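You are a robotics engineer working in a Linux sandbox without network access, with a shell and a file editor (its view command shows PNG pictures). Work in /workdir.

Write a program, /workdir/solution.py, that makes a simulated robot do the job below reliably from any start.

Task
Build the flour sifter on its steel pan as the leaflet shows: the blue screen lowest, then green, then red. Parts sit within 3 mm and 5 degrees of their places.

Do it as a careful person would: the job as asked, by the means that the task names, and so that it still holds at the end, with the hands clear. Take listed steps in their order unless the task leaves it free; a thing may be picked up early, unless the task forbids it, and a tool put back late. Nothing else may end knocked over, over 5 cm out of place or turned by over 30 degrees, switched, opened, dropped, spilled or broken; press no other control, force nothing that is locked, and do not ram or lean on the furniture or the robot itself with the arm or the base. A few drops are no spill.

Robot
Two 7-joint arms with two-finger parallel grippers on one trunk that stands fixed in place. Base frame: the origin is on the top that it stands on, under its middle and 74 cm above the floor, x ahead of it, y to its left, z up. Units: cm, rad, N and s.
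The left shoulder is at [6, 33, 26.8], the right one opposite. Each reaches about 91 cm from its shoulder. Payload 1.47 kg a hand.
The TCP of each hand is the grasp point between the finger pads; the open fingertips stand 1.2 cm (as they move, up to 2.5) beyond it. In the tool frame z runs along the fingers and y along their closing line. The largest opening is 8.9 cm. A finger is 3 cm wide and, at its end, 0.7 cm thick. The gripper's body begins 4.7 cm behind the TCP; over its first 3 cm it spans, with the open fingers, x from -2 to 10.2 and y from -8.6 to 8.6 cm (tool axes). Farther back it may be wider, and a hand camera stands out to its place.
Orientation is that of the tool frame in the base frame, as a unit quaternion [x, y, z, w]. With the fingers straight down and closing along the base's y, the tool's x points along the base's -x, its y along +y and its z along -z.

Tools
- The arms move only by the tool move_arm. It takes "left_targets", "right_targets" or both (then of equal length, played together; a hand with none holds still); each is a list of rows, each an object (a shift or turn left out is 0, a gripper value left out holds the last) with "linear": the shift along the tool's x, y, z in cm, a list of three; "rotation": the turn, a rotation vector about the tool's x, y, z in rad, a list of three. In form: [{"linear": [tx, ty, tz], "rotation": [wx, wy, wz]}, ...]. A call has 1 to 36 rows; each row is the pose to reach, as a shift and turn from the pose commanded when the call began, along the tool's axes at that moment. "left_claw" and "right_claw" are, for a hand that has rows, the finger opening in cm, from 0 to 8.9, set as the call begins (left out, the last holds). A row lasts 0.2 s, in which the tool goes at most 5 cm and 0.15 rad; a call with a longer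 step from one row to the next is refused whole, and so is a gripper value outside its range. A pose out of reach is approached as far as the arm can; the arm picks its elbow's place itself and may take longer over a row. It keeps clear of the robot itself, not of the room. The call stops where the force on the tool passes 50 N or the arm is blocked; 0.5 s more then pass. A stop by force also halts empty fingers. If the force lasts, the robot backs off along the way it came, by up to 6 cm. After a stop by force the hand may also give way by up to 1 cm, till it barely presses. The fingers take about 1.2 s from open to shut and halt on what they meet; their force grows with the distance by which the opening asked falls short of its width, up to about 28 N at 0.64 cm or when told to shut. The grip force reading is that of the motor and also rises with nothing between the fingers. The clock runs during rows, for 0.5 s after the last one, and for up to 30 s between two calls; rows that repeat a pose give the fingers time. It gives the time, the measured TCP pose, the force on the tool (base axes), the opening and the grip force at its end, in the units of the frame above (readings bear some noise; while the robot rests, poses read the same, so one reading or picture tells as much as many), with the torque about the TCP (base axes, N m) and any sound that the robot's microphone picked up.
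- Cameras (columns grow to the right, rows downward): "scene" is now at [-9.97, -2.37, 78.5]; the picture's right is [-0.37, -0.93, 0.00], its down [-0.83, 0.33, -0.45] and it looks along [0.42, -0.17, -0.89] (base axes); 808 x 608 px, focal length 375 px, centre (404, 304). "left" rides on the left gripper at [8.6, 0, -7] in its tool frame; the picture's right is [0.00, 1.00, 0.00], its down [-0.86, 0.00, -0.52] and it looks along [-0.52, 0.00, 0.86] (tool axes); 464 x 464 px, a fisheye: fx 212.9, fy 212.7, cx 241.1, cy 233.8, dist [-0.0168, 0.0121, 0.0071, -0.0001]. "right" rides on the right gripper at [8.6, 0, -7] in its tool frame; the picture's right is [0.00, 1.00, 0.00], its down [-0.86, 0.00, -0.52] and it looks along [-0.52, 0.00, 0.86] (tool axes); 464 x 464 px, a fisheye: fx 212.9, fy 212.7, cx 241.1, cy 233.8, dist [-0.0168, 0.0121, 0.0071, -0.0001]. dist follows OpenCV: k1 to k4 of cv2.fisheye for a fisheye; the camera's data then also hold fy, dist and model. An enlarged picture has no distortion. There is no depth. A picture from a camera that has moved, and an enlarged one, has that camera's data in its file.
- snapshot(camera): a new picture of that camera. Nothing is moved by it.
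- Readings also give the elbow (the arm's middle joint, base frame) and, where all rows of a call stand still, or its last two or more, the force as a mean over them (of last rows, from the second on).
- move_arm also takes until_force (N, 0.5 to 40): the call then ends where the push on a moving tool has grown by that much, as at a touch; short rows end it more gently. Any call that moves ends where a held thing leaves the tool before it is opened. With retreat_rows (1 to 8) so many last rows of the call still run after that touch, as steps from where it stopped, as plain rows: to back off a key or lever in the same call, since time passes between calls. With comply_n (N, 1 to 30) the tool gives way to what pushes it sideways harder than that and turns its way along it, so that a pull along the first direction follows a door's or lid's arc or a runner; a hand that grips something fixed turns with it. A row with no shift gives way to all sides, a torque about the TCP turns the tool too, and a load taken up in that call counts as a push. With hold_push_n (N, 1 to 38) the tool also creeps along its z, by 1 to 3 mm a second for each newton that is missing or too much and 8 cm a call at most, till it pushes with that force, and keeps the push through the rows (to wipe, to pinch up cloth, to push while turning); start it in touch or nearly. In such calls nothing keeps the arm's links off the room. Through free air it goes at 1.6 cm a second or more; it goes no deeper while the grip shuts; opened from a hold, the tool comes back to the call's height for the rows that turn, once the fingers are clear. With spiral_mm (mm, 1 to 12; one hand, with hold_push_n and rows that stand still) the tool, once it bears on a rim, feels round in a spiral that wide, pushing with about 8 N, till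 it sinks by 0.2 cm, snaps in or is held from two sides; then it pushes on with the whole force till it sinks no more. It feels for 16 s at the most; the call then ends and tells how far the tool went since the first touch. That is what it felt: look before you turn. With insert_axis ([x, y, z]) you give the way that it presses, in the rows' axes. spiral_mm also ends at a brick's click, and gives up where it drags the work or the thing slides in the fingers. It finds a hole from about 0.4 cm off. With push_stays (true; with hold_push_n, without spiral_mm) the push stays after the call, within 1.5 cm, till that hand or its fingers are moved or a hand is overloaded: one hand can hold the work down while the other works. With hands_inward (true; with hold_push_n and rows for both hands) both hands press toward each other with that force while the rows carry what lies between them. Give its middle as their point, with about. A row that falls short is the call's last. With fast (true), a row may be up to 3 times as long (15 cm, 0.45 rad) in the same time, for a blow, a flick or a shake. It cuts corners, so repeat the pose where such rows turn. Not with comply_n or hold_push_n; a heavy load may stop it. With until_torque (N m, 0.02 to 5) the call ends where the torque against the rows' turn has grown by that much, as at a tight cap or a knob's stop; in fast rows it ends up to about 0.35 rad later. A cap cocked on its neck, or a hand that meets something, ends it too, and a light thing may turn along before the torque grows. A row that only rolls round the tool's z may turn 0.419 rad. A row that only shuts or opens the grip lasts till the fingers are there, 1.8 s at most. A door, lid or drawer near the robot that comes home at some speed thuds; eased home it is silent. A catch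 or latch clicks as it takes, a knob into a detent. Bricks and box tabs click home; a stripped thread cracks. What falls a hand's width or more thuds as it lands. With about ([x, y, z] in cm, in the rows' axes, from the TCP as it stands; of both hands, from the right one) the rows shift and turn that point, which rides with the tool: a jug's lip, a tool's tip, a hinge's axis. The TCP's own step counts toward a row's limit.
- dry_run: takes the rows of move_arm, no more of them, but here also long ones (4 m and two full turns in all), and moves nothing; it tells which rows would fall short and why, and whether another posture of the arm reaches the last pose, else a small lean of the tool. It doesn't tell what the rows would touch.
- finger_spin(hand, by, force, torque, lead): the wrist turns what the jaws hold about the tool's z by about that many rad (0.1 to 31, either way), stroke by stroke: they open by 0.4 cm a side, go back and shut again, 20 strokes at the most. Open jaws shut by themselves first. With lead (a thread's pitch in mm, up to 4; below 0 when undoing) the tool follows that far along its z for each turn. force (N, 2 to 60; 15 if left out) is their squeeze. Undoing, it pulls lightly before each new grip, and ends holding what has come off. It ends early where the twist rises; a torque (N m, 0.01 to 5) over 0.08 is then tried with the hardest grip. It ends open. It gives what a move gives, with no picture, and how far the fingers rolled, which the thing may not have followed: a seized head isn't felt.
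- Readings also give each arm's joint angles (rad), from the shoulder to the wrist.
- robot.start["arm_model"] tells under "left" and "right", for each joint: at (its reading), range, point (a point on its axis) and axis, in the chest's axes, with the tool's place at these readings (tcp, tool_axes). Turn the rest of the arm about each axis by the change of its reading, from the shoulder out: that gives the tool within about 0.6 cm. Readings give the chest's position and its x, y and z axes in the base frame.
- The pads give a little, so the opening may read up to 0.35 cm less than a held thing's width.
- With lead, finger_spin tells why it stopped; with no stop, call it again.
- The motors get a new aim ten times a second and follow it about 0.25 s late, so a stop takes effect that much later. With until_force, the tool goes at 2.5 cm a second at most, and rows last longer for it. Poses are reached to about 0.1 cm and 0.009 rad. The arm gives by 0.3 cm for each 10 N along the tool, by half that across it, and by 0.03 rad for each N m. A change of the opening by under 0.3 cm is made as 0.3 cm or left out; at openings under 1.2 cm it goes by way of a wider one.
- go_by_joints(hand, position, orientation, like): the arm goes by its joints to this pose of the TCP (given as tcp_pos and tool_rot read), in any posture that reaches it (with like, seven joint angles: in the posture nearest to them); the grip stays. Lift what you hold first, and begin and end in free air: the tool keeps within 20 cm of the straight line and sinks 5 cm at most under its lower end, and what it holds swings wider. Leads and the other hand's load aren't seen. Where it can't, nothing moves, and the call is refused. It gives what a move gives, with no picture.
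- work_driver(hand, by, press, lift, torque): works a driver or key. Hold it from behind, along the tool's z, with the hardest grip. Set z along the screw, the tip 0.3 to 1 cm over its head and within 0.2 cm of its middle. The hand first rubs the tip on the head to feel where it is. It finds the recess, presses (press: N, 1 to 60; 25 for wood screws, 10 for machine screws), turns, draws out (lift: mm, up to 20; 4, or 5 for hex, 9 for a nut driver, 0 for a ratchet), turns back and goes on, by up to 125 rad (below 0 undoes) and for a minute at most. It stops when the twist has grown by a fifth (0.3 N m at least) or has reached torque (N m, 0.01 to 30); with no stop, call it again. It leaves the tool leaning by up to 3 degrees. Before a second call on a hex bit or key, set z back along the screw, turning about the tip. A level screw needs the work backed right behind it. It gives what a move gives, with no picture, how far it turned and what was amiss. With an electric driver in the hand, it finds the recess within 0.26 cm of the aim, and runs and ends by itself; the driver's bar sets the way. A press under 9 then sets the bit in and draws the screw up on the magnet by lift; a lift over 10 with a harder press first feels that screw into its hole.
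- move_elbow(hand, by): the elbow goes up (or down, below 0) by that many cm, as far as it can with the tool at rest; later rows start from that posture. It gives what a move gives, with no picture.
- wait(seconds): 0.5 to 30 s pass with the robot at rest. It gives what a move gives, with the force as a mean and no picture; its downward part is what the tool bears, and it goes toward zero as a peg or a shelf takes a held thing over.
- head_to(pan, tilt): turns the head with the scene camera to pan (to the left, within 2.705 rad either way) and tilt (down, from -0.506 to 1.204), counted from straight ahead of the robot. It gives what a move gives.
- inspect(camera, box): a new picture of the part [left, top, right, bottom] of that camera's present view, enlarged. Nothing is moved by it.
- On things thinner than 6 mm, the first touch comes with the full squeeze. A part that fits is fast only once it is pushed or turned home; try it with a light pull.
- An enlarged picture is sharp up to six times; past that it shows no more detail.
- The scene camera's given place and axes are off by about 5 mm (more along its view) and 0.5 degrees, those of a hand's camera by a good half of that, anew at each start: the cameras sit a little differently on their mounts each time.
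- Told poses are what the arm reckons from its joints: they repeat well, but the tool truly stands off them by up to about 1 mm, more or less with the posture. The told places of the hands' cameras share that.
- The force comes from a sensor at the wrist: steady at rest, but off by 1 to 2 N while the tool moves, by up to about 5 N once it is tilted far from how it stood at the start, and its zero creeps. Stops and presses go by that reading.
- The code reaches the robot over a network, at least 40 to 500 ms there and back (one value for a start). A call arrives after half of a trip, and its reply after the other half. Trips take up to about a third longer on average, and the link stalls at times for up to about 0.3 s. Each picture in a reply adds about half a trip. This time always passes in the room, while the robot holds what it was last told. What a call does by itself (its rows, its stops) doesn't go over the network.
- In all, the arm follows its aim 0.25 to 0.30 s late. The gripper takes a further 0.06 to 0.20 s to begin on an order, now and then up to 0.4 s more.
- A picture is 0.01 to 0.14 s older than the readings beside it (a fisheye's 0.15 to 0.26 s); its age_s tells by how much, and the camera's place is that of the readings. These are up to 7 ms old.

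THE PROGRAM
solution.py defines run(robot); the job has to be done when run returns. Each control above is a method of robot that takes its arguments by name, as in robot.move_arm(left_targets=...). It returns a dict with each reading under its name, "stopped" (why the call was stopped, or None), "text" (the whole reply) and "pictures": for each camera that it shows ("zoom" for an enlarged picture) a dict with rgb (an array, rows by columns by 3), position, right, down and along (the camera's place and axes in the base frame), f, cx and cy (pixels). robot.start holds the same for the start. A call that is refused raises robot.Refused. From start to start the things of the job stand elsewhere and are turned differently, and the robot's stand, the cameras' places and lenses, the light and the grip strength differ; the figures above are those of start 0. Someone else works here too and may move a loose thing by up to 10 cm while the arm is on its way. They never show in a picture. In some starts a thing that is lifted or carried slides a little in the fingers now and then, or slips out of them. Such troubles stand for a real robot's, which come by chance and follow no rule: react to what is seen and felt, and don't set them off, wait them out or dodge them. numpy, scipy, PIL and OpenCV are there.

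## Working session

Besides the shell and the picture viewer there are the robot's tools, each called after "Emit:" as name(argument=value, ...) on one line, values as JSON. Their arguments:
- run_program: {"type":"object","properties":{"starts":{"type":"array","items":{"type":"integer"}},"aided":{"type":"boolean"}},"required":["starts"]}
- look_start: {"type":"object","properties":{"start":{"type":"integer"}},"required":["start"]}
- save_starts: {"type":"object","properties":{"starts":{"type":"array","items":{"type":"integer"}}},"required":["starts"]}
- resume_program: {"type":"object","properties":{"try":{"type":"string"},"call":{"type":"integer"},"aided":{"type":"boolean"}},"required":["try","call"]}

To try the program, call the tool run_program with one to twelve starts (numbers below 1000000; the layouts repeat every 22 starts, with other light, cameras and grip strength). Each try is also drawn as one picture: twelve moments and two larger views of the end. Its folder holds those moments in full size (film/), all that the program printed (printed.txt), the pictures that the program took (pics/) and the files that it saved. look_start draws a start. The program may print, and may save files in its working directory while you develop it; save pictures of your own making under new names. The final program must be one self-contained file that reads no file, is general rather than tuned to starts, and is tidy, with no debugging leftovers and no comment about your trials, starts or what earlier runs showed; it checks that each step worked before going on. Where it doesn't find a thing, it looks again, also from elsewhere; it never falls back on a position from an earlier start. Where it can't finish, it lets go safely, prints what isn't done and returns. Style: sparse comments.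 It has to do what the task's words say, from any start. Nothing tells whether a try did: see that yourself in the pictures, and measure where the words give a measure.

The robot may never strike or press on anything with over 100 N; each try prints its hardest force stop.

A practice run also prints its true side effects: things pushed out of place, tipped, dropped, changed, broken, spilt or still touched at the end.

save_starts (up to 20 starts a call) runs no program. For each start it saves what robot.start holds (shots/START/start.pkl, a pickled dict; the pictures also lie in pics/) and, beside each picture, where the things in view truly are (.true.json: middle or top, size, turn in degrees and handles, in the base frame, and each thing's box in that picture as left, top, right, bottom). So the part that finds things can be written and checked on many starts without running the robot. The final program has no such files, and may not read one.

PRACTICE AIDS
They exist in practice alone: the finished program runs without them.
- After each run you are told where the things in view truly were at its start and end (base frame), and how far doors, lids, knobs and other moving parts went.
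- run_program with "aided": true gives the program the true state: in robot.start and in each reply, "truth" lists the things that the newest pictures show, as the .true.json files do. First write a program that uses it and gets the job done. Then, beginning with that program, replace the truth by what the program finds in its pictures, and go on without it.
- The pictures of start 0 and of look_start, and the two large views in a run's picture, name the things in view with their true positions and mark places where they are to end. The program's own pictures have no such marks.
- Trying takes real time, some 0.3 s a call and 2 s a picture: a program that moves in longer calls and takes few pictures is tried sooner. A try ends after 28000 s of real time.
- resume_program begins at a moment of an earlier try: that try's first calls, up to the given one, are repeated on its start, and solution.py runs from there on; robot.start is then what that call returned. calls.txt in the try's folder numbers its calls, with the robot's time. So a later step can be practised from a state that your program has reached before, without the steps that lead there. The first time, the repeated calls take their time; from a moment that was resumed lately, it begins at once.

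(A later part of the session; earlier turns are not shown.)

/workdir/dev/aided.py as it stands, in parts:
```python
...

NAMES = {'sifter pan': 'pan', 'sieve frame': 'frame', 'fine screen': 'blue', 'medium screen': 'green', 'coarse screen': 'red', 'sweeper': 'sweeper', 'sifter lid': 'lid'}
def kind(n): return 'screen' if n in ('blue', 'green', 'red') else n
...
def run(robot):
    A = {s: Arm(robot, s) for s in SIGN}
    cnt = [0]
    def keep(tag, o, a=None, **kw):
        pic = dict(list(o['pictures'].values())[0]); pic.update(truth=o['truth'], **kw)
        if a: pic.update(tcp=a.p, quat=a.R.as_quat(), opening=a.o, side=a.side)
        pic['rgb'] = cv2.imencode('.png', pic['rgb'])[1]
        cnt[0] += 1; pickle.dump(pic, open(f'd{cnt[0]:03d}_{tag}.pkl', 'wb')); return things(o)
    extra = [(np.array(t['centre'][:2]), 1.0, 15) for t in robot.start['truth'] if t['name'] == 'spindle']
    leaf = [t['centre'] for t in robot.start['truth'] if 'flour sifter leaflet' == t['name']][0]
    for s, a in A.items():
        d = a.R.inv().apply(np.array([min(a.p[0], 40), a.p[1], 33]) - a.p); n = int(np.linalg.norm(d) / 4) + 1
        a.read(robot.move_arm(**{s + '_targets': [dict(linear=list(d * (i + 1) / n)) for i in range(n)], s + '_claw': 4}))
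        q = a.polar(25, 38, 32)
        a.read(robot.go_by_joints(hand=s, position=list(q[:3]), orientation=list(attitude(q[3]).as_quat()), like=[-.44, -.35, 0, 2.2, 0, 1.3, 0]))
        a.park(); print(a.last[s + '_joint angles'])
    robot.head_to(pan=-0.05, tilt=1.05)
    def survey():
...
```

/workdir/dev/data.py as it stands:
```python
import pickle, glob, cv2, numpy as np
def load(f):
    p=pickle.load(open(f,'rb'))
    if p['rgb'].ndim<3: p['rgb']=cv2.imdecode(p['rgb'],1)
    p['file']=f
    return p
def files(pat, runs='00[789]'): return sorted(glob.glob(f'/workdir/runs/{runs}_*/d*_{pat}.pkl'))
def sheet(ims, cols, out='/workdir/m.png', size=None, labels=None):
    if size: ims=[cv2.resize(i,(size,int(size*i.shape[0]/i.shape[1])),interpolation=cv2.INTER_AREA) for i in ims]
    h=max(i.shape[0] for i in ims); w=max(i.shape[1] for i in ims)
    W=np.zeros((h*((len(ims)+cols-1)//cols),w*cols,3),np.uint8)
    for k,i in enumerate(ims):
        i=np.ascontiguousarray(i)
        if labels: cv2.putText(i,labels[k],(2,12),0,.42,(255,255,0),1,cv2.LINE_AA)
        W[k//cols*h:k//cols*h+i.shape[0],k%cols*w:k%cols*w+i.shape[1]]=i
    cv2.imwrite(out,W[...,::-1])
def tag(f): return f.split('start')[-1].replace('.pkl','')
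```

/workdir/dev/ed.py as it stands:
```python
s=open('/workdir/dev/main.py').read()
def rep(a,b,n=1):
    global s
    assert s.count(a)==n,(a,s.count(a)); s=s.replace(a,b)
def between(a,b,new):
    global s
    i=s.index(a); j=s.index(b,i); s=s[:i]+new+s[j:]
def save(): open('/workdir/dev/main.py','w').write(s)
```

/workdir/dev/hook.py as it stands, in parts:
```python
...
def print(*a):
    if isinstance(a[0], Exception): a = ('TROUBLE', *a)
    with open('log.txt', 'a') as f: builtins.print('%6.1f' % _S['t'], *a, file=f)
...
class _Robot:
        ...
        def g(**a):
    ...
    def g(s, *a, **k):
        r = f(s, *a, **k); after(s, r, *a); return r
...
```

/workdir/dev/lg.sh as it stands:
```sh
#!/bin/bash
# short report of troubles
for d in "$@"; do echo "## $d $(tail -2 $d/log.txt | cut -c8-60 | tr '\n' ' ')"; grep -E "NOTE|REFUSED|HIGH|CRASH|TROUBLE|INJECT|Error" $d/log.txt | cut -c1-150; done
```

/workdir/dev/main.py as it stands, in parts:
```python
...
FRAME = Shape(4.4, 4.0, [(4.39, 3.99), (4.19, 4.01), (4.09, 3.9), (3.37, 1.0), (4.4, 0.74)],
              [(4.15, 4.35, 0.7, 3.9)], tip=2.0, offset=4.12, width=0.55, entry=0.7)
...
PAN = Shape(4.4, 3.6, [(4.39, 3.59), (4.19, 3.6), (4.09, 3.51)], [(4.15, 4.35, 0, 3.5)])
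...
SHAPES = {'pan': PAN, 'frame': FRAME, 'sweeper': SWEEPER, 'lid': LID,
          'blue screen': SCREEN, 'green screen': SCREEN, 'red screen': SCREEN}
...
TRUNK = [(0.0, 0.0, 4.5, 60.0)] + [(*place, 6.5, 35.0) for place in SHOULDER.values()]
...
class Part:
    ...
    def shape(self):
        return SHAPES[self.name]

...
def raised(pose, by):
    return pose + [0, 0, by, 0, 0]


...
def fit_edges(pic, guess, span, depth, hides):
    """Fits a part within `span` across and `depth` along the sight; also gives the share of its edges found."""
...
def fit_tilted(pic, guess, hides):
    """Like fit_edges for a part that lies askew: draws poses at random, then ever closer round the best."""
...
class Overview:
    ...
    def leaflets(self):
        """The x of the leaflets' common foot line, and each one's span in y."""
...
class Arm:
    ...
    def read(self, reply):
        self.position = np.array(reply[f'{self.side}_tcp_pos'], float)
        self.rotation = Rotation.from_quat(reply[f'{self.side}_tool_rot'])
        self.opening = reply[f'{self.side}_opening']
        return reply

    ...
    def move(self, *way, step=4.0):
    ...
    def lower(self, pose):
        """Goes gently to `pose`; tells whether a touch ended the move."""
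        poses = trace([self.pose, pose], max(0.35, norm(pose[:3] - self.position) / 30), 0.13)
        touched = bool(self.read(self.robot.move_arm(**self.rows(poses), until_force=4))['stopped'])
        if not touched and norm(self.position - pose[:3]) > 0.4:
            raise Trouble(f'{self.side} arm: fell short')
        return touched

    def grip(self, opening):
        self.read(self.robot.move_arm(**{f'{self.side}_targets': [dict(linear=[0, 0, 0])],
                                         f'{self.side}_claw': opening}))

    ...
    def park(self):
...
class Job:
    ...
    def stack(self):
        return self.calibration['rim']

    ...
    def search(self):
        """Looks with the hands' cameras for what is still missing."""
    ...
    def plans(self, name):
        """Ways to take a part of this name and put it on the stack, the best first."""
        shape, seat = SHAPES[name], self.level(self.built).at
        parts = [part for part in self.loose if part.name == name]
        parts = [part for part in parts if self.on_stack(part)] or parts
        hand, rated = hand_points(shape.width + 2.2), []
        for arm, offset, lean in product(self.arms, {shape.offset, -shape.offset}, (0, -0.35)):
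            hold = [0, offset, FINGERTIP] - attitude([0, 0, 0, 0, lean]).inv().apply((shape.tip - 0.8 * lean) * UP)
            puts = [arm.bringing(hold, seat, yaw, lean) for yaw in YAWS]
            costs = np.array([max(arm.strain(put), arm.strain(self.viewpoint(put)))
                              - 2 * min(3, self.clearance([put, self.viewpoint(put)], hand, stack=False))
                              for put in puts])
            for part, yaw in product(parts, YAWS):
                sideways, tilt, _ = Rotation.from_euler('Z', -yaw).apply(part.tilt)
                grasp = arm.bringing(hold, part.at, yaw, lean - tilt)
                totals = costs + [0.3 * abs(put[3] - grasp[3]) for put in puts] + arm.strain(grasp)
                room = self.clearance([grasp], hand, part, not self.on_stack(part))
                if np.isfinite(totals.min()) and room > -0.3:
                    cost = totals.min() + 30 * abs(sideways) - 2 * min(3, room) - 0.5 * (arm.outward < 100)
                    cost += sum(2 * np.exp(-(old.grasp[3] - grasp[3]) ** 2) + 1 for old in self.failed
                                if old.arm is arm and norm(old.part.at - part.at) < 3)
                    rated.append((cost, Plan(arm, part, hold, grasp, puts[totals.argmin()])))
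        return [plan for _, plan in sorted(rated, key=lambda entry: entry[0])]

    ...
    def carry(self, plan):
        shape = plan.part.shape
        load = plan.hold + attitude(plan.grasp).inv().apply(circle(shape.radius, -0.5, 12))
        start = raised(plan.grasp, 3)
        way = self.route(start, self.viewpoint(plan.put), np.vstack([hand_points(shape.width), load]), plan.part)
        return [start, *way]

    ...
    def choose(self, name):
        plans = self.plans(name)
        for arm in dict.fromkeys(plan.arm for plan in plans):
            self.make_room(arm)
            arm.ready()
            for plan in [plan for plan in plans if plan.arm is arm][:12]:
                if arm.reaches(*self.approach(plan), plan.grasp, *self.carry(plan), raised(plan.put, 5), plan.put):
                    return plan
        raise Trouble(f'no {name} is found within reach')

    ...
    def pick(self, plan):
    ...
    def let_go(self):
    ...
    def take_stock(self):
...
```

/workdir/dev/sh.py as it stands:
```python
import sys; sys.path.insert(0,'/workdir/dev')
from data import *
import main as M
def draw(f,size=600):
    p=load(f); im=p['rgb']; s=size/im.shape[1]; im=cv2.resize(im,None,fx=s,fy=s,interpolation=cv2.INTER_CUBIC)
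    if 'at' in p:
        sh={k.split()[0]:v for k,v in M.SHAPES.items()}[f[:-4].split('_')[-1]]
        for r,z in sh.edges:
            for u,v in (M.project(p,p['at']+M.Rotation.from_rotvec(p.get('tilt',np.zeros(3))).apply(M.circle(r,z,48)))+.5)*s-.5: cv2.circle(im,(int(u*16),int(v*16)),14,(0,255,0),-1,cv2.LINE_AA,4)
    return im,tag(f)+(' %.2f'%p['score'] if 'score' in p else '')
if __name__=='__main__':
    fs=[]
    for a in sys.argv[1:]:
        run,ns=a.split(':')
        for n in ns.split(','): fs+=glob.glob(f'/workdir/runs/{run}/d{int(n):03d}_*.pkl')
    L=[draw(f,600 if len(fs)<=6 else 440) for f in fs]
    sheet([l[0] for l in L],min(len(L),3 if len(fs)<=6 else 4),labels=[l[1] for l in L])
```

```bash
cd /workdir && awk '$1>222 && $1<295' runs/019_start138/log.txt | cut -c1-200; echo; awk '$1>225' runs/020_start152/log.txt | grep -v drift | cut -c1-200 | head -40; python3 dev/sh.py 019_start138:36,37,38,39
```

```text
 226.1    fit 36 frame [21.53 35.43 -0.14] d [ 0.27  0.15 -0.01] tilt [-0.2 -0.1] f 441 score 0.72
 235.8    fit 37 pan [27.6   3.01  6.39] d [ 0.01 -0.03 -0.08] tilt [-0.1  0. ] f 383 score 0.63
 235.8    drift [ 0.06 -0.09] true 
 235.8    fit 38 frame [26.09  5.4  15.75] d [ 0.16 -0.54  0.25] tilt [ 0.3 -0.2] f 359 score 0.42
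 235.8    held [ 0.43  0.13 -0.42] o 0.68
 239.7    fit 39 frame [27.58  3.33  9.9 ] d [ 0.17 -0.28  0.17] tilt [-0.1 -0.8] f 359 score 0.27
 239.7 TROUBLE the frame is not seen upright in the fingers
 257.5   view 40 stack [27.62  3.  ] red screen[ 12. -21.] lid[42.  0.] sweeper[48. 40.] frame[22. 35.] missing []
 257.5   leaflets (np.float64(48.40000000000005), [array([-19.4,  22.6]), array([49. , 59.2])]) clutter [[69.0, 57.0, 2.0], [51.0, 58.0, 2.0], [42.0, 52.0, 2.0], [37.0, 43.0, 4.0], [34.0, 51.0, 2.0]]
 268.4    fit 41 pan [27.53  3.25  6.41] d [-0.09  0.29 -0.01] tilt [-0.  -0.1] f 700 score 0.75
 268.4    drift [0.02 0.03] true 
 272.6 == 7 frame left grasp [25.72 35.2   4.5  -1.57  0.  ] put [31.17  5.14 14.   -1.05  0.  ] clear 3.6
 279.5    fit 42 frame [22.03 35.31 -0.15] d [0.44 0.1  0.02] tilt [-0.  -0.1] f 503 score 0.72
 289.0    fit 43 pan [27.53  3.26  6.41] d [-0.06  0.18 -0.02] tilt [ 0. -0.] f 350 score 0.71
 289.0    drift [0.   0.08] true 
 289.0    fit 44 frame [24.89  8.01 12.06] d [0.08 0.13 0.06] tilt [ 0.1 -0. ] f 352 score 0.69
 289.0    held [-0.08 -0.13 -0.06] o 0.57
 293.3    seat True [ 0.01 -0.01  0.03] 

 229.5 == 8 red screen right grasp [ 32.2  -28.4    3.2    0.26   0.  ] put [31.26  0.58 13.7   0.79  0.  ] clear 14.2
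 234.1    fit 39 red [ 32.01 -28.85  -0.53] d [-0.01 -0.47  0.05] tilt [0.3 0.1] f 549 score 0.62
 238.5 TROUBLE the fingers met something on the way down to the red screen
 248.1   view 40 stack [31.26  0.58] red screen[ 29. -33.] lid[49. -4.] sweeper[56. 33.] missing []
 248.1   leaflets (np.float64(54.800000000000054), [array([-19. ,  24.2]), array([50.8, 60. ])]) clutter [[75.0, 58.0, 1.0], [59.0, 59.0, 2.0], [49.0, 55.0, 2.0], [43.0, 44.0, 4.0], [34.0, 53.0, 1.0]]
 254.6 == 8 red screen right grasp [ 29.4 -33.4   3.2   0.    0. ] put [31.26  0.58 13.7   0.79  0.  ] clear 11.1
 258.6    fit 41 red [ 29.29 -33.67  -0.56] d [ 0.06 -0.33  0.01] tilt [ 0.2 -0. ] f 550 score 0.67
 268.0    fit 42 pan [31.17  0.58  9.3 ] d [ 0.08  0.07 -0.03] tilt [0.2 0.2] f 352 score 0.75
 268.0    fit 43 red [27.2  -3.47 15.01] d [-0.01 -0.02  0.03] tilt [0.4 0.2] f 416 score 0.67
 268.0    held [-0.02  0.01 -0.03] o 1.15
 273.5    seat True [0.04 0.09 0.01] 
 276.0    fit 44 red [31.09  0.68  9.96] d [-0.08  0.1   0.06] tilt [0.2 0. ] f 709 score 0.65
 276.0    fit 45 pan [31.07  0.63  9.31] d [-0.08  0.07 -0.01] tilt [0.1 0.2] f 566 score 0.73
 291.6 == 9 sweeper left grasp [56.4  33.2   3.22  0.79  0.  ] put [31.23  0.69 14.12 -0.79  0.  ] clear 3.0
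 297.3    fit 46 sweeper [55.3  31.5  -0.17] d [-1.24 -1.52  0.1 ] tilt [-0.1 -0.2] f 1035 score 0.81
 304.7    NOTE move_arm stopped in row 4 (left hand): the held thing left the tool; the commanded pose is now the measured one []
 304.7 TROUBLE left arm: stopped in row 4 (left hand): the held thing left the tool; the commanded pose is now the measured one
 315.2   view 47 stack [31.23  0.69] lid[49. -4.] sweeper[58. 32.] missing []
 315.2   leaflets (np.float64(54.800000000000054), [array([-19. ,  24.2]), array([50.8, 60. ])]) clutter [[75.0, 58.0, 1.0], [59.0, 59.0, 2.0], [49.0, 55.0, 2.0], [43.0, 44.0, 4.0], [34.0, 53.0, 1.0]]
 325.2    fit 48 pan [31.07  0.59  9.33] d [-0.03  0.01  0.01] tilt [0.1 0.2] f 626 score 0.77
 338.8 == 9 sweeper left grasp [58.2  31.6   3.22  1.31  0.  ] put [31.21  0.68 14.12 -0.79  0.  ] clear 2.7
 345.9    fit 49 sweeper [56.94 30.15 -0.24] d [-1.47 -1.36  0.02] tilt [-0.1 -0.3] f 1035 score 0.84
 356.7    fit 50 pan [31.09  0.59  9.61] d [ 0.05  0.04 -0.03] tilt [-0.2 -0. ] f 338 score 0.79
 356.7    fit 51 red [31.09  0.58 10.26] d [ 0.   -0.01  0.05] tilt [-0.4 -0.2] f 527 score 0.59
 356.7    fit 52 sweeper [27.08  4.5  15.31] d [-0.   -0.02 -0.01] tilt [-0.  -0.2] f 1018 score 0.73
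 356.7    held [0.01 0.02 0.01] o 2.04
 361.9    seat True [ 0.08  0.   -0.1 ] 
 364.6    fit 53 sweeper [31.12  0.49 10.73] d [ 0.03 -0.09  0.07] tilt [ 0.1 -0.1] f 1556 score 0.77
 364.6    fit 54 pan [31.06  0.49  9.61] d [-0.   -0.08 -0.02] tilt [-0.2 -0. ] f 556 score 0.76
 368.4 == 10 lid left grasp [49.2  -4.4   3.85 -0.79  0.  ] put [31.23  0.62 16.65 -0.79  0.  ] clear 2.6
 374.0    fit 55 lid [48.27 -5.12 -0.26] d [-0.76 -0.6   0.01] tilt [-0.1  0.3] f 511 score 0.75
 382.9    fit 56 pan [31.12  0.49  9.61] d [ 0.05 -0.01 -0.01] tilt [-0.2  0.1] f 356 score 0.77
 382.9    fit 57 lid [27.11  4.52 15.18] d [-0.05 -0.05  0.01] tilt [-0.3  0.2] f 375 score 0.67
 382.9    held [ 0.    0.07 -0.01] o 2.21
 387.1    seat True [ 0.08 -0.01  0.02] 
 389.5    fit 58 lid [31.15  0.52 12.53] d [0.03 0.03 0.01] tilt [-0.   0.2] f 637 score 0.68
 398.6 The sifter is built.
 398.6 cpu 8.1
```

View /workdir/m.png

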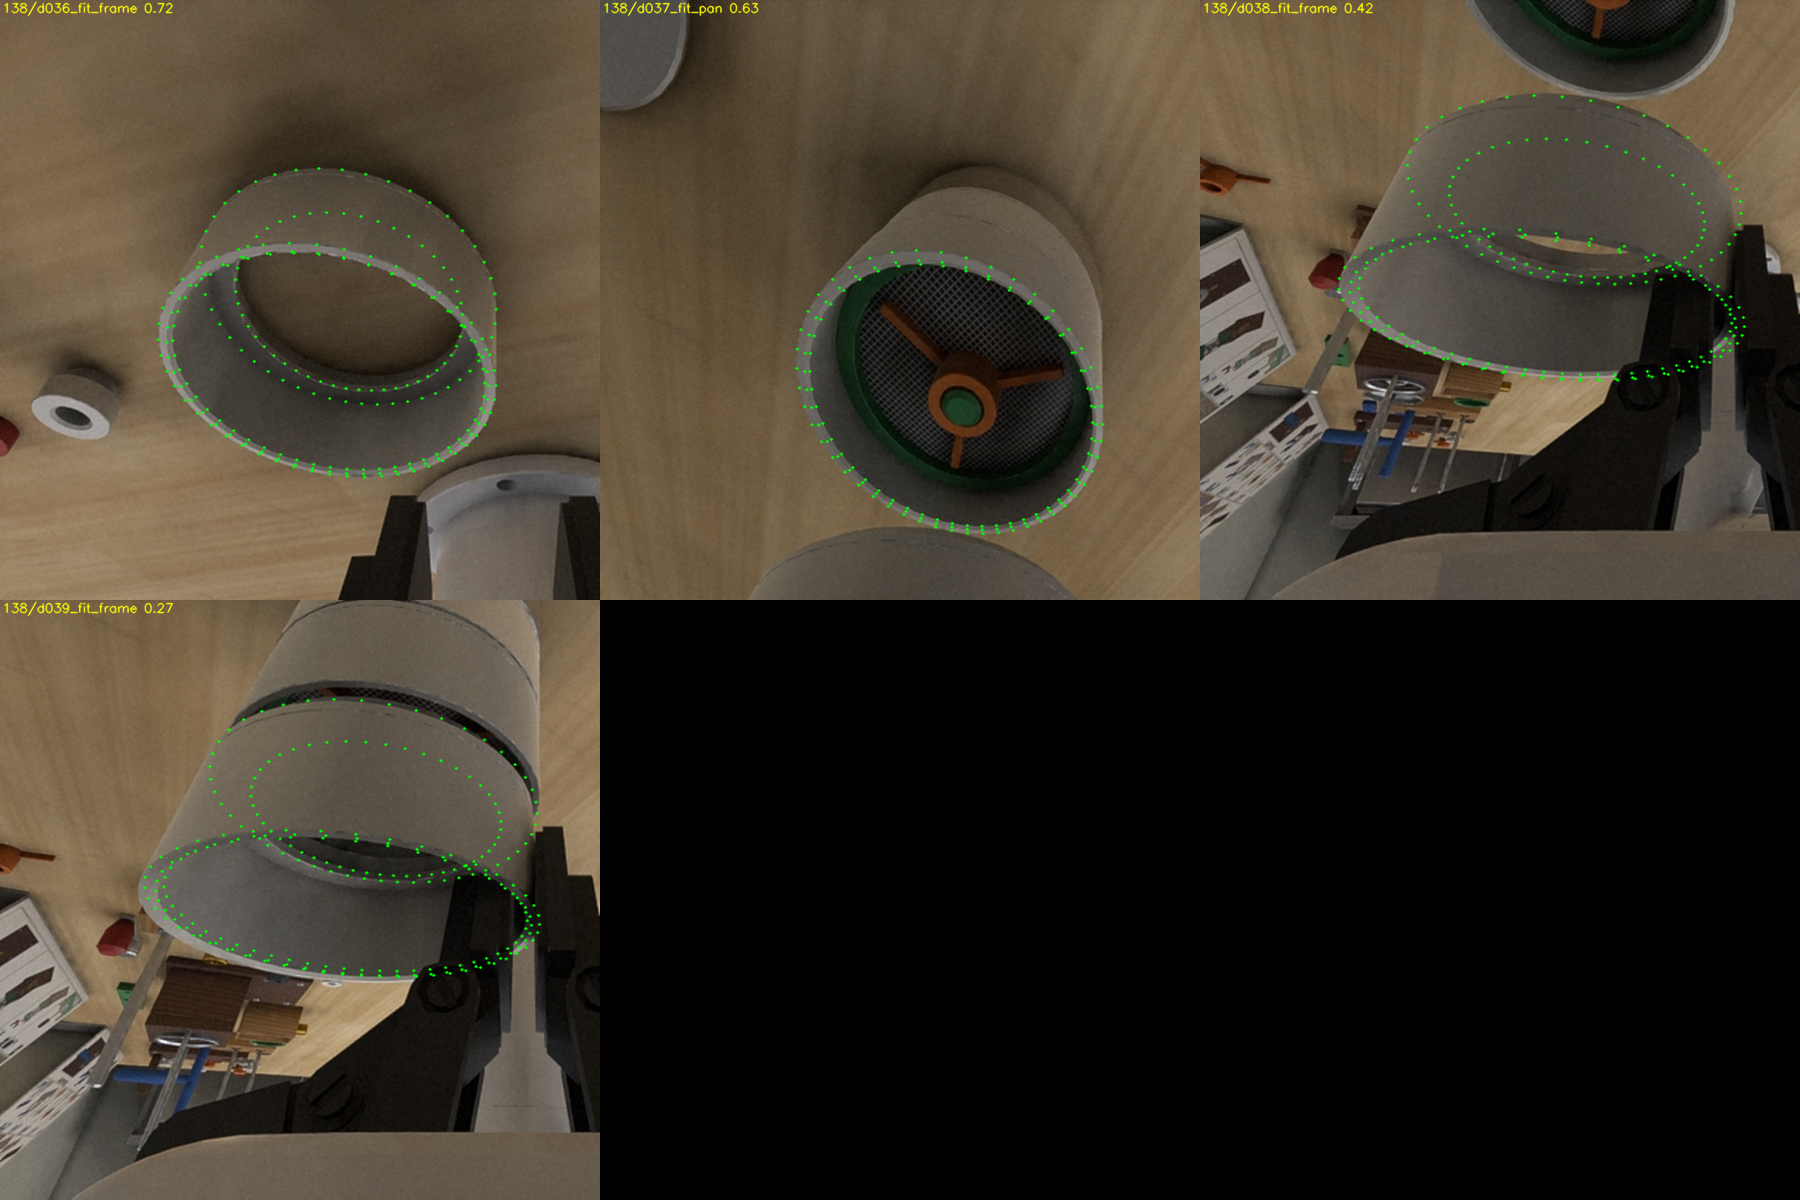

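```bash
cd /workdir && cat > dev/lean.py <<'E'
import glob,re,sys,collections,numpy as np
S=collections.defaultdict(list)
for f in sorted(sum([glob.glob(f'/workdir/runs/{p}_*/log.txt') for p in sys.argv[1:]],[])):
    L=open(f).read().split('\n')
    for i,l in enumerate(L):
        m=re.search(r'== \d+ (.*?) (left|right) grasp \[(.*?)\] put \[(.*?)\]',l)
        if m: name=m[1].split()[-1]; g=np.array(m[3].split(),float); first=True
        m=re.search(r'held \[(.*?)\] o (\S+)',l)
        if m and first:
            first=False
            sc=float(L[i-1].split()[-1]); h=np.array(m[1].split(),float)
            S[name,abs(g[4])>.2].append((sc,*h,float(m[2]),'True' in L[i+1],f.split('/')[-2],g[:2]))
for k,v in sorted(S.items()):
    a=np.array([x[:6] for x in v],float)
    print(k,len(v),'score min %.2f med %.2f'%(a[:,0].min(),np.median(a[:,0])),'held sd',a[:,1:4].std(0).round(2),'mean',a[:,1:4].mean(0).round(2),'open',a[:,4].min(),a[:,4].max(),'first try',a[:,5].mean().round(2))
    if k[1]: 
        for x in v: print('     ',x)
E
python3 dev/lean.py 019 020
```

```text
('frame', np.False_) 66 score min 0.51 med 0.65 held sd [0.16 0.11 0.16] mean [-0.03 -0.    0.03] open 0.5 0.58 first try 0.97
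('frame', np.True_) 1 score min 0.42 med 0.42 held sd [0. 0. 0.] mean [ 0.43  0.13 -0.42] open 0.68 0.68 first try 0.0
      (0.42, np.float64(0.43), np.float64(0.13), np.float64(-0.42), 0.68, False, '019_start138', array([21.16, 31.  ]))
('lid', np.False_) 22 score min 0.59 med 0.67 held sd [0.06 0.04 0.04] mean [-0.01  0.    0.04] open 2.16 2.21 first try 1.0
('screen', np.False_) 59 score min 0.61 med 0.67 held sd [0.08 0.06 0.06] mean [-0.01 -0.01  0.03] open 1.15 1.22 first try 1.0
('screen', np.True_) 7 score min 0.58 med 0.61 held sd [0.13 0.07 0.23] mean [ 0.02 -0.05  0.09] open 1.16 1.2 first try 1.0
      (0.65, np.float64(-0.04), np.float64(0.04), np.float64(-0.04), 1.2, True, '019_start134', array([ 25.06, -36.2 ]))
      (0.6, np.float64(0.18), np.float64(-0.12), np.float64(-0.13), 1.19, True, '019_start135', array([60.22, 29.83]))
      (0.67, np.float64(0.04), np.float64(-0.1), np.float64(-0.01), 1.2, True, '019_start137', array([46.23, 29.26]))
      (0.58, np.float64(-0.03), np.float64(-0.13), np.float64(0.05), 1.17, True, '019_start138', array([ 12.43, -19.86]))
      (0.6, np.float64(0.23), np.float64(-0.01), np.float64(0.63), 1.16, True, '019_start140', array([ 10.22, -16.97]))
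      (0.61, np.float64(-0.13), np.float64(-0.04), np.float64(0.1), 1.19, True, '020_start148', array([ 25.46, -33.4 ]))
      (0.62, np.float64(-0.13), np.float64(0.03), np.float64(0.01), 1.2, True, '020_start151', array([31.34, 10.83]))
('sweeper', np.False_) 59 score min 0.60 med 0.69 held sd [0.12 0.06 0.06] mean [-0.03  0.01  0.02] open 1.99 2.09 first try 1.0
('sweeper', np.True_) 7 score min 0.70 med 0.74 held sd [0.05 0.05 0.04] mean [-0.04  0.01  0.  ] open 2.0 2.08 first try 1.0
      (0.79, np.float64(-0.12), np.float64(0.0), np.float64(-0.02), 2.08, True, '019_start134', array([  7.62, -20.37]))
      (0.74, np.float64(-0.02), np.float64(-0.05), np.float64(-0.03), 2.08, True, '019_start137', array([34.63,  6.54]))
      (0.74, np.float64(-0.12), np.float64(0.08), np.float64(-0.01), 2.08, True, '020_start145', array([45.03, 28.06]))
      (0.7, np.float64(0.02), np.float64(0.0), np.float64(-0.04), 2.04, True, '020_start145', array([ 21.43, -28.18]))
      (0.72, np.float64(-0.04), np.float64(0.05), np.float64(0.0), 2.08, True, '020_start147', array([ 16.01, -24.59]))
      (0.79, np.float64(-0.04), np.float64(0.04), np.float64(0.08), 2.08, True, '020_start147', array([20.34, 24.77]))
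      (0.72, np.float64(0.02), np.float64(-0.08), np.float64(0.03), 2.0, True, '020_start151', array([ 16.61, -22.19]))
```

```bash
cd /workdir/dev && python3 - <<'E'
from ed import *
rep("""                    cost = totals.min() + 30 * abs(sideways) - 2 * min(3, room) - 0.5 * (arm.outward < 100)
""","""                    cost = totals.min() + 30 * abs(sideways) - 2 * min(3, room) - 0.5 * (arm.outward < 100)
                    cost += 12 * abs(lean) * (shape is FRAME)  # a curved wall twists between leaning pads
""")
save()
E
cat > scr.py <<'E'

# ---------------- scrambler ----------------
class _Mover(Job):
    target = None
    def level(s, i): return Part('pan', np.r_[s.target, 0]) if s.target is not None else Job.level(s, i)
    @property
    def top(s): return 0.1 if s.target is not None else 3.6
    def viewpoint(s, put): return raised(put, 6)
def _scramble(robot):
    rnd = np.random.default_rng(int(robot.start['pictures']['scene']['rgb'].sum()))
    m = _Mover(robot); m.take_stock()
    SHAPES['pan'] = replace(PAN, tip=1.7, offset=4.12, width=0.5)
    pan = Part('pan', np.r_[m.stack, 0]); everything = m.loose + [pan]
    lf = [t['centre'] for t in robot.start['truth'] if 'sifter leaflet' in t['name']][0]
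    todo = [everything[i] for i in rnd.permutation(len(m.loose))[:_N_]]; todo.insert(len(todo) // 2, pan)
    for part in todo:
        for _ in range(3000):
            t = np.array([lf[0] + rnd.uniform(-56, -9), lf[1] + rnd.uniform(-38, 34)])
            if t[0] < 5 or t[0] > m.leaflets[0] - 5.5 and any(a - 6 < t[1] < b + 6 for a, b in m.leaflets[1]): continue
            if any(norm(t - p.at[:2]) < p.shape.radius + part.shape.radius + _GAP_ for p in everything if p is not part): continue
            if any(norm(t - c[:2]) < c[2] + 8 for c in m.clutter) or any(norm(t - c[:2]) < c[2] + 6.5 for c in TRUNK): continue
            break
        m.target = t; m.calibration.state[:4] = [*t, *t]; name = part.name
        m.loose = everything; _pl = m.plans; m.plans = lambda n: [p for p in _pl(n) if p.part is part]
        try:
            plan = m.choose(name); m.pick(plan); a = plan.arm
            a.move(*m.carry(plan)); a.move(raised(plan.put, 1.5)); a.lower(raised(plan.put, -.6)); a.grip(part.shape.width + 1); m.carried = None
            a.move(raised(a.pose, 6)); part.at = np.r_[t, 0]; print('MOVED', name, t)
        except (Trouble, robot.Refused) as e:
            print('scramble:', str(e)); m.let_go()
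            if 'within reach' not in str(e): break
        del m.plans
    m.let_go(); SHAPES['pan'] = PAN
    for a in m.arms: a.park(); a.grip(8.9)
    return robot.wait(seconds=0.5)
_build = Job.build
def build(s):
    reply = _scramble(s.robot); print('SCRAMBLED')
    for a in s.arms: a.read(reply)
    _build(s)
    for a in s.arms: pass
    s.robot.head_to(pan=float(np.arctan2(s.stack[1], s.stack[0] + 10)), tilt=1.05); T = s.robot.snapshot(camera='scene')['truth']
    pan = [t for t in T if 'sifter pan' in t['name']]
    P = sorted([t for t in T if any(k in t['name'] for k in ('sieve frame', 'screen', 'sweeper', 'sifter lid'))], key=lambda t: t['centre'][2])
    print('END', pan[0]['centre'] if pan else None, [(t['name'].split()[0][:4], t['centre'][2], round(float(norm(np.array(t['centre'][:2]) - pan[0]['centre'][:2])), 2)) for t in P] if pan else '')
Job.build = build
E
cat > mks.sh <<'E'
#!/bin/bash
cd /workdir/dev; (cat main.py hook.py; sed "s/_N_/$1/; s/_GAP_/$2/" scr.py) > ../solution.py; true
E
chmod +x mks.sh; ./mks.sh 4 1.5; python3 -c "import ast;ast.parse(open('../solution.py').read())"
```

```text
(no output)
```

Emit:
run_program(starts=[155,156,158], aided=true)

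```text
start 155: the program ran to its end; ended at 647 s after 332 calls; force stops 0; side effects: none; picture: runs/021_start155/film.png
truly, at the start (base frame, cm): sifter pan middle [41.8, 5.8, 1.8], turned -1.0 degrees; sieve frame middle [24.6, 12.0, 2.0], turned 87.0 degrees; fine screen middle [29.6, -8.1, 1.1], turned 80.0 degrees; sweeper middle [44.7, 16.9, 0.8], turned 58.0 degrees; sieve frame middle [13.5, -13.4, 2.0], turned 167.0 degrees; medium screen middle [23.1, 26.8, 1.1], turned 49.0 degrees; sweeper middle [47.4, -19.4, 0.8], turned 119.0 degrees; sieve frame middle [42.0, 30.9, 2.0], turned -154.0 degrees; coarse screen middle [31.5, -27.7, 1.1], turned -99.0 degrees; sweeper middle [28.8, 2.4, 0.8], turned 172.0 degrees; sifter lid middle [46.6, -6.7, 1.5], turned -84.0 degrees; flour sifter leaflet middle [63.4, 2.0, 13.3], turned -90.0 degrees; spindle middle [41.5, 42.8, 8.1], turned -90.0 degrees; spindle holder middle [41.5, 42.8, 1.5], turned -90.0 degrees
truly, at the end (base frame, cm): sifter pan middle [51.0, -34.5, 1.8], turned -46.0 degrees; sieve frame middle [51.0, -34.4, 4.9], turned 26.0 degrees; fine screen middle [51.1, -34.4, 5.0], turned 35.0 degrees; sweeper middle [51.7, -34.3, 11.7], turned 12.0 degrees; sieve frame middle [51.1, -34.4, 8.2], turned 104.0 degrees; medium screen middle [51.0, -34.4, 8.3], turned -25.0 degrees; sweeper middle [50.7, -33.7, 8.4], turned 118.0 degrees; sieve frame middle [51.0, -34.4, 11.5], turned 15.0 degrees; coarse screen middle [51.0, -34.5, 11.6], turned -114.0 degrees; sweeper middle [50.7, -33.8, 5.1], turned 127.0 degrees; sifter lid middle [50.9, -34.5, 14.3], turned -114.0 degrees

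start 156: the program ran to its end; ended at 451 s after 285 calls; force stops 0; side effects: none; picture: runs/021_start156/film.png
truly, at the start (base frame, cm): sifter pan middle [26.6, -2.1, 1.8], turned 50.0 degrees; sieve frame middle [15.4, 19.2, 2.0], turned -176.0 degrees; fine screen middle [37.2, -36.9, 1.1], turned 127.0 degrees; sweeper middle [12.7, 6.6, 0.8], turned -179.0 degrees; sieve frame middle [10.9, -8.8, 2.0], turned -5.0 degrees; medium screen middle [40.4, 2.1, 1.1], turned -137.0 degrees; sweeper middle [6.0, -20.7, 0.8], turned -167.0 degrees; sieve frame middle [34.1, 16.5, 2.0], turned -124.0 degrees; coarse screen middle [23.4, -35.5, 1.1], turned -49.0 degrees; sweeper middle [21.8, -20.8, 0.8], turned -15.0 degrees; sifter lid middle [35.7, -16.6, 1.5], turned -78.0 degrees; flour sifter leaflet middle [58.4, -8.0, 13.3], turned -90.0 degrees
truly, at the end (base frame, cm): sifter pan middle [35.0, -40.4, 1.8], turned -14.0 degrees; sieve frame middle [35.1, -40.4, 8.2], turned 91.0 degrees; fine screen middle [35.0, -40.5, 5.0], turned 113.0 degrees; sweeper middle [34.7, -41.1, 5.1], turned -119.0 degrees; sieve frame middle [35.0, -40.4, 4.9], turned -88.0 degrees; medium screen middle [35.1, -40.4, 8.3], turned 163.0 degrees; sieve frame middle [35.1, -40.4, 11.5], turned 174.0 degrees; coarse screen middle [35.0, -40.4, 11.6], turned -49.0 degrees; sweeper middle [35.5, -41.1, 8.4], turned -60.0 degrees; sifter lid middle [35.0, -40.4, 14.3], turned -123.0 degrees

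start 158: the program ran to its end; ended at 658 s after 342 calls; force stops 0; side effects: none; picture: runs/021_start158/film.png
truly, at the start (base frame, cm): sifter pan middle [14.2, 5.9, 1.8], turned -72.0 degrees; sieve frame middle [15.4, 21.5, 2.0], turned 49.0 degrees; fine screen middle [29.0, -6.1, 1.1], turned -105.0 degrees; sweeper middle [42.4, 19.2, 0.8], turned 164.0 degrees; sieve frame middle [11.8, -10.7, 2.0], turned -165.0 degrees; medium screen middle [31.0, 18.7, 1.1], turned 57.0 degrees; sweeper middle [41.2, -15.5, 0.8], turned -169.0 degrees; sieve frame middle [29.7, 33.1, 2.0], turned -102.0 degrees; coarse screen middle [26.7, -17.7, 1.1], turned -82.0 degrees; sweeper middle [35.2, 4.8, 0.8], turned 135.0 degrees; sifter lid middle [43.5, -5.0, 1.5], turned -90.0 degrees; flour sifter leaflet middle [58.4, 2.0, 13.3], turned -90.0 degrees; light switch rocker middle [68.4, -50.0, 45.3], turned to 7.0 degrees (shut -7.0, open 7.0); spindle middle [36.5, 42.8, 8.1], turned -90.0 degrees
truly, at the end (base frame, cm): sifter pan middle [21.0, 0.9, 1.8], turned -149.0 degrees; sieve frame middle [21.0, 0.9, 8.2], turned 30.0 degrees; fine screen middle [21.0, 0.9, 5.0], turned -90.0 degrees; sweeper middle [20.4, 1.3, 11.7], turned 149.0 degrees; sieve frame middle [21.0, 0.9, 4.9], turned -153.0 degrees; medium screen middle [21.0, 0.9, 8.3], turned 86.0 degrees; sweeper middle [20.3, 0.7, 8.4], turned -170.0 degrees; sieve frame middle [21.0, 0.9, 11.5], turned -104.0 degrees; coarse screen middle [21.0, 0.9, 11.6], turned -81.0 degrees; sweeper middle [20.6, 1.4, 5.1], turned 134.0 degrees; sifter lid middle [21.0, 0.9, 14.3], turned -73.0 degrees
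truly, parts that move: light switch rocker turns from -7 (shut) to 7 (open) degrees: 7 at the start, 7 to 7 on the way, 7 at the end
```

```bash
cd /workdir && dev/lg.sh runs/021*; grep -hE "MOVED|scramble|END" runs/021*/log.txt | cut -c1-260
```

```text
## runs/021_start155 The sifter is built. cpu 9.2 
 460.5 TROUBLE the frame is not seen upright in the fingers
## runs/021_start156 The sifter is built. cpu 8.0 
## runs/021_start158 The sifter is built. cpu 9.7 
 334.6 TROUBLE the frame is not where it was
 576.2    NOTE move_arm stopped in row 8 (left hand): the held thing left the tool; the commanded pose is now the measured one ['heard: thud']
 576.2 TROUBLE left arm: stopped in row 8 (left hand): the held thing left the tool; the commanded pose is now the measured one
  53.0 MOVED frame [ 14.71 -11.68]
  94.9 MOVED sweeper [36.21 17.88]
 125.7 MOVED pan [ 51.05 -34.58]
 163.3 MOVED frame [34.94 32.07]
 201.8 MOVED red screen [14.23  3.85]
 646.1 END [51.0, -34.5, 1.8] [('siev', 4.9, 0.1), ('fine', 5.0, 0.14), ('swee', 5.1, 0.76), ('siev', 8.2, 0.14), ('medi', 8.3, 0.1), ('swee', 8.4, 0.85), ('siev', 11.5, 0.1), ('coar', 11.6, 0.0), ('swee', 11.7, 0.73), ('sift', 14.3, 0.1)]
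  46.6 MOVED red screen [ 11.96 -44.89]
  70.6 MOVED blue screen [ 31.16 -26.81]
  97.6 MOVED pan [ 35.01 -40.34]
 102.2 scramble: no sweeper is found within reach
 127.8 MOVED sweeper [23.66 14.12]
 450.2 END [35.0, -40.4, 1.8] [('siev', 4.9, 0.0), ('fine', 5.0, 0.1), ('swee', 5.1, 0.76), ('siev', 8.2, 0.1), ('medi', 8.3, 0.1), ('swee', 8.4, 0.86), ('siev', 11.5, 0.1), ('coar', 11.6, 0.0), ('swee', 11.7, 0.61), ('sift', 14.3, 0.0)]
  52.3 MOVED blue screen [ 27.22 -33.44]
  85.4 MOVED frame [ 40.16 -35.61]
 117.9 MOVED pan [20.97  0.92]
 161.7 MOVED frame [ 16.8  -24.56]
 191.4 MOVED green screen [31.31 -7.57]
 657.0 END [21.0, 0.9, 1.8] [('siev', 4.9, 0.0), ('fine', 5.0, 0.0), ('swee', 5.1, 0.64), ('siev', 8.2, 0.0), ('medi', 8.3, 0.0), ('swee', 8.4, 0.73), ('siev', 11.5, 0.0), ('coar', 11.6, 0.0), ('swee', 11.7, 0.72), ('sift', 14.3, 0.0)]
```

```bash
cd /workdir && awk '$1>425 && $1<530' runs/021_start155/log.txt | grep -v drift | cut -c1-200; echo; awk '$1>555 && $1<620' runs/021_start158/log.txt | grep -v drift | cut -c1-200 | head -40
```

```text
 426.6    seat True [-0.01 -0.   -0.05] 
 429.9    fit 38 sweeper [ 51.04 -34.32   7.36] d [-0.03  0.07  0.11] tilt [-0.1 -0.2] f 1531 score 0.77
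 429.9    fit 39 pan [ 51.01 -34.35   6.25] d [-0.02  0.02  0.  ] tilt [ 0.  -0.2] f 557 score 0.72
 434.8 == 7 frame right grasp [32.26 30.6   4.63 -1.05 -0.35] put [ 47.86 -37.3   14.13  -1.05  -0.35] clear 5.5
 442.4    fit 40 frame [35.02 32.34 -0.33] d [-0.45 -1.22 -0.  ] tilt [ 0.  -0.2] f 447 score 0.64
 455.4    fit 41 pan [ 51.11 -34.32   6.27] d [ 0.04  0.02 -0.  ] tilt [ 0.1 -0.2] f 392 score 0.60
 455.4    fit 42 frame [ 49.3  -32.02  15.6 ] d [-0.02 -0.57  0.21] tilt [ 0.5 -0.2] f 366 score 0.40
 455.4    held [ 0.38  0.3  -0.36] o 0.61
 460.5    fit 43 frame [ 51.11 -34.16   9.73] d [-0.02 -0.49  0.17] tilt [ 0.2 -0.2] f 366 score 0.28
 460.5 TROUBLE the frame is not seen upright in the fingers
 486.7   view 44 stack [ 51.02 -34.49] red screen[14.  4.] lid[47. -6.] sweeper[45. 17.] frame[35. 33.] missing []
 486.7   leaflets (np.float64(54.400000000000055), [array([-19. ,  24.2])]) clutter [[42.0, 44.0, 4.0]]
 498.1    fit 45 pan [ 51.1  -34.13   6.22] d [ 0.07  0.22 -0.03] tilt [ 0.1 -0.2] f 707 score 0.76
 502.5 == 7 frame right grasp [35.44 29.    4.63  3.4  -0.35] put [ 47.22 -32.53  14.13   1.31  -0.35] clear 6.1
 513.0    fit 46 frame [34.77 31.69 -0.35] d [-0.51 -1.36  0.01] tilt [-0.   0.2] f 448 score 0.60
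 526.3    fit 47 pan [ 50.86 -34.32   6.23] d [ 0.06  0.1  -0.01] tilt [0.2 0.2] f 401 score 0.55
 526.3    fit 48 frame [ 50.19 -37.22  15.7 ] d [-0.04  0.34  0.16] tilt [-0.1 -1.1] f 370 score 0.52
 526.3    held [ 0.24 -0.12 -0.26] o 0.61

 559.5 == 10 lid left grasp [42.4  -4.6   3.85 -0.79  0.  ] put [20.97  0.91 16.65 -1.05  0.  ] clear 2.3
 566.4    fit 58 lid [43.44 -4.75 -0.14] d [ 1.13 -0.36  0.02] tilt [0.1 0.2] f 510 score 0.68
 576.2    NOTE move_arm stopped in row 8 (left hand): the held thing left the tool; the commanded pose is now the measured one ['heard: thud']
 576.2 TROUBLE left arm: stopped in row 8 (left hand): the held thing left the tool; the commanded pose is now the measured one
 589.6   view 59 stack [20.97  0.91] lid[42. -4.] missing []
 589.6   leaflets (np.float64(47.60000000000005), [array([-18.8,  23.2]), array([49.2, 63.8])]) clutter [[69.0, 56.0, 3.0], [51.0, 59.0, 3.0], [42.0, 53.0, 2.0], [36.0, 43.0, 4.0]]
 602.6    fit 60 pan [20.89  1.16  9.72] d [-0.05  0.02 -0.01] tilt [-0.  -0.1] f 681 score 0.71
 619.8 == 10 lid right grasp [42.4  -3.8   3.85  0.79  0.  ] put [20.95  0.92 16.65  1.05  0.  ] clear 2.3
```

```bash
cd /workdir && python3 - <<'E'
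import sys; sys.path.insert(0,'dev')
from data import *
import main as M
for n in (42,43,48):
    p=load(glob.glob(f'runs/021_start155/d{n:03d}_*')[0])
    for t in p['truth'] or []:
        if 'frame' in t['name'] and t['centre'][2]>10: print(n,{k:v for k,v in t.items() if k not in('box',)})
    g=M.Part('frame',p['guess']); hides=lambda P: np.zeros(P.shape[:-1],bool)
    f=[M.fit_edges(p,g,1.0,1.2,hides)]+[M.fit_tilted(p,M.replace(g,tilt=t),hides) for t in (np.zeros(3),)]
    for q,s in f: print('   ',q.at.round(2),np.degrees(q.tilt).round(1),round(s,2))
E
awk '$1>526 && $1<540' runs/021_start155/log.txt | cut -c1-200
```

```text
42 {'name': 'sieve frame', 'centre': [49.3, -31.9, 17.7], 'size': [8.8, 8.8, 4.0], 'yaw': 129.0, 'tilt': 1, 'foot_top_z': [15.6, 19.8]}
    [ 49.3  -31.64  15.29] [-0.  -0.5  0. ] 0.3
    [ 49.41 -31.69  15.43] [ 1. -1.  0.] 0.42
43 {'name': 'sieve frame', 'centre': [51.1, -34.1, 12.0], 'size': [8.8, 8.8, 4.0], 'yaw': 130.0, 'tilt': 3, 'foot_top_z': [9.7, 14.3]}
    [ 51.14 -34.15   9.72] [ 0.2 -0.4  0. ] 0.25
    [ 51.26 -33.93   9.7 ] [ 2.3 -2.   0. ] 0.43
48 {'name': 'sieve frame', 'centre': [50.4, -37.3, 18.0], 'size': [8.8, 8.8, 4.0], 'yaw': 15.0, 'tilt': 2, 'foot_top_z': [15.8, 20.2]}
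    [ 50.05 -36.98  15.82] [ 0.2 -0.5  0. ] 0.35
    [ 50.23 -37.25  15.67] [-0.1 -1.4  0. ] 0.45
 526.3    fit 47 pan [ 50.86 -34.32   6.23] d [ 0.06  0.1  -0.01] tilt [0.2 0.2] f 401 score 0.55
 526.3    drift [0.05 0.13] true [0.  0.2]
 526.3    fit 48 frame [ 50.19 -37.22  15.7 ] d [-0.04  0.34  0.16] tilt [-0.1 -1.1] f 370 score 0.52
 526.3    held [ 0.24 -0.12 -0.26] o 0.61
 531.8    seat True [0.12 0.04 0.17] 
 535.1    fit 49 frame [ 50.83 -34.37   9.14] d [-0.03 -0.05  0.01] tilt [0.4 0.1] f 609 score 0.55
 535.1    fit 50 pan [ 50.84 -34.37   9.55] d [-0.01 -0.02  0.01] tilt [0.2 0. ] f 518 score 0.58
 535.1    drift [0.05 0.12] true [0.  0.1]
```

```bash
cd /workdir && dev/mks.sh 5 0.8
```

```text
(no output)
```

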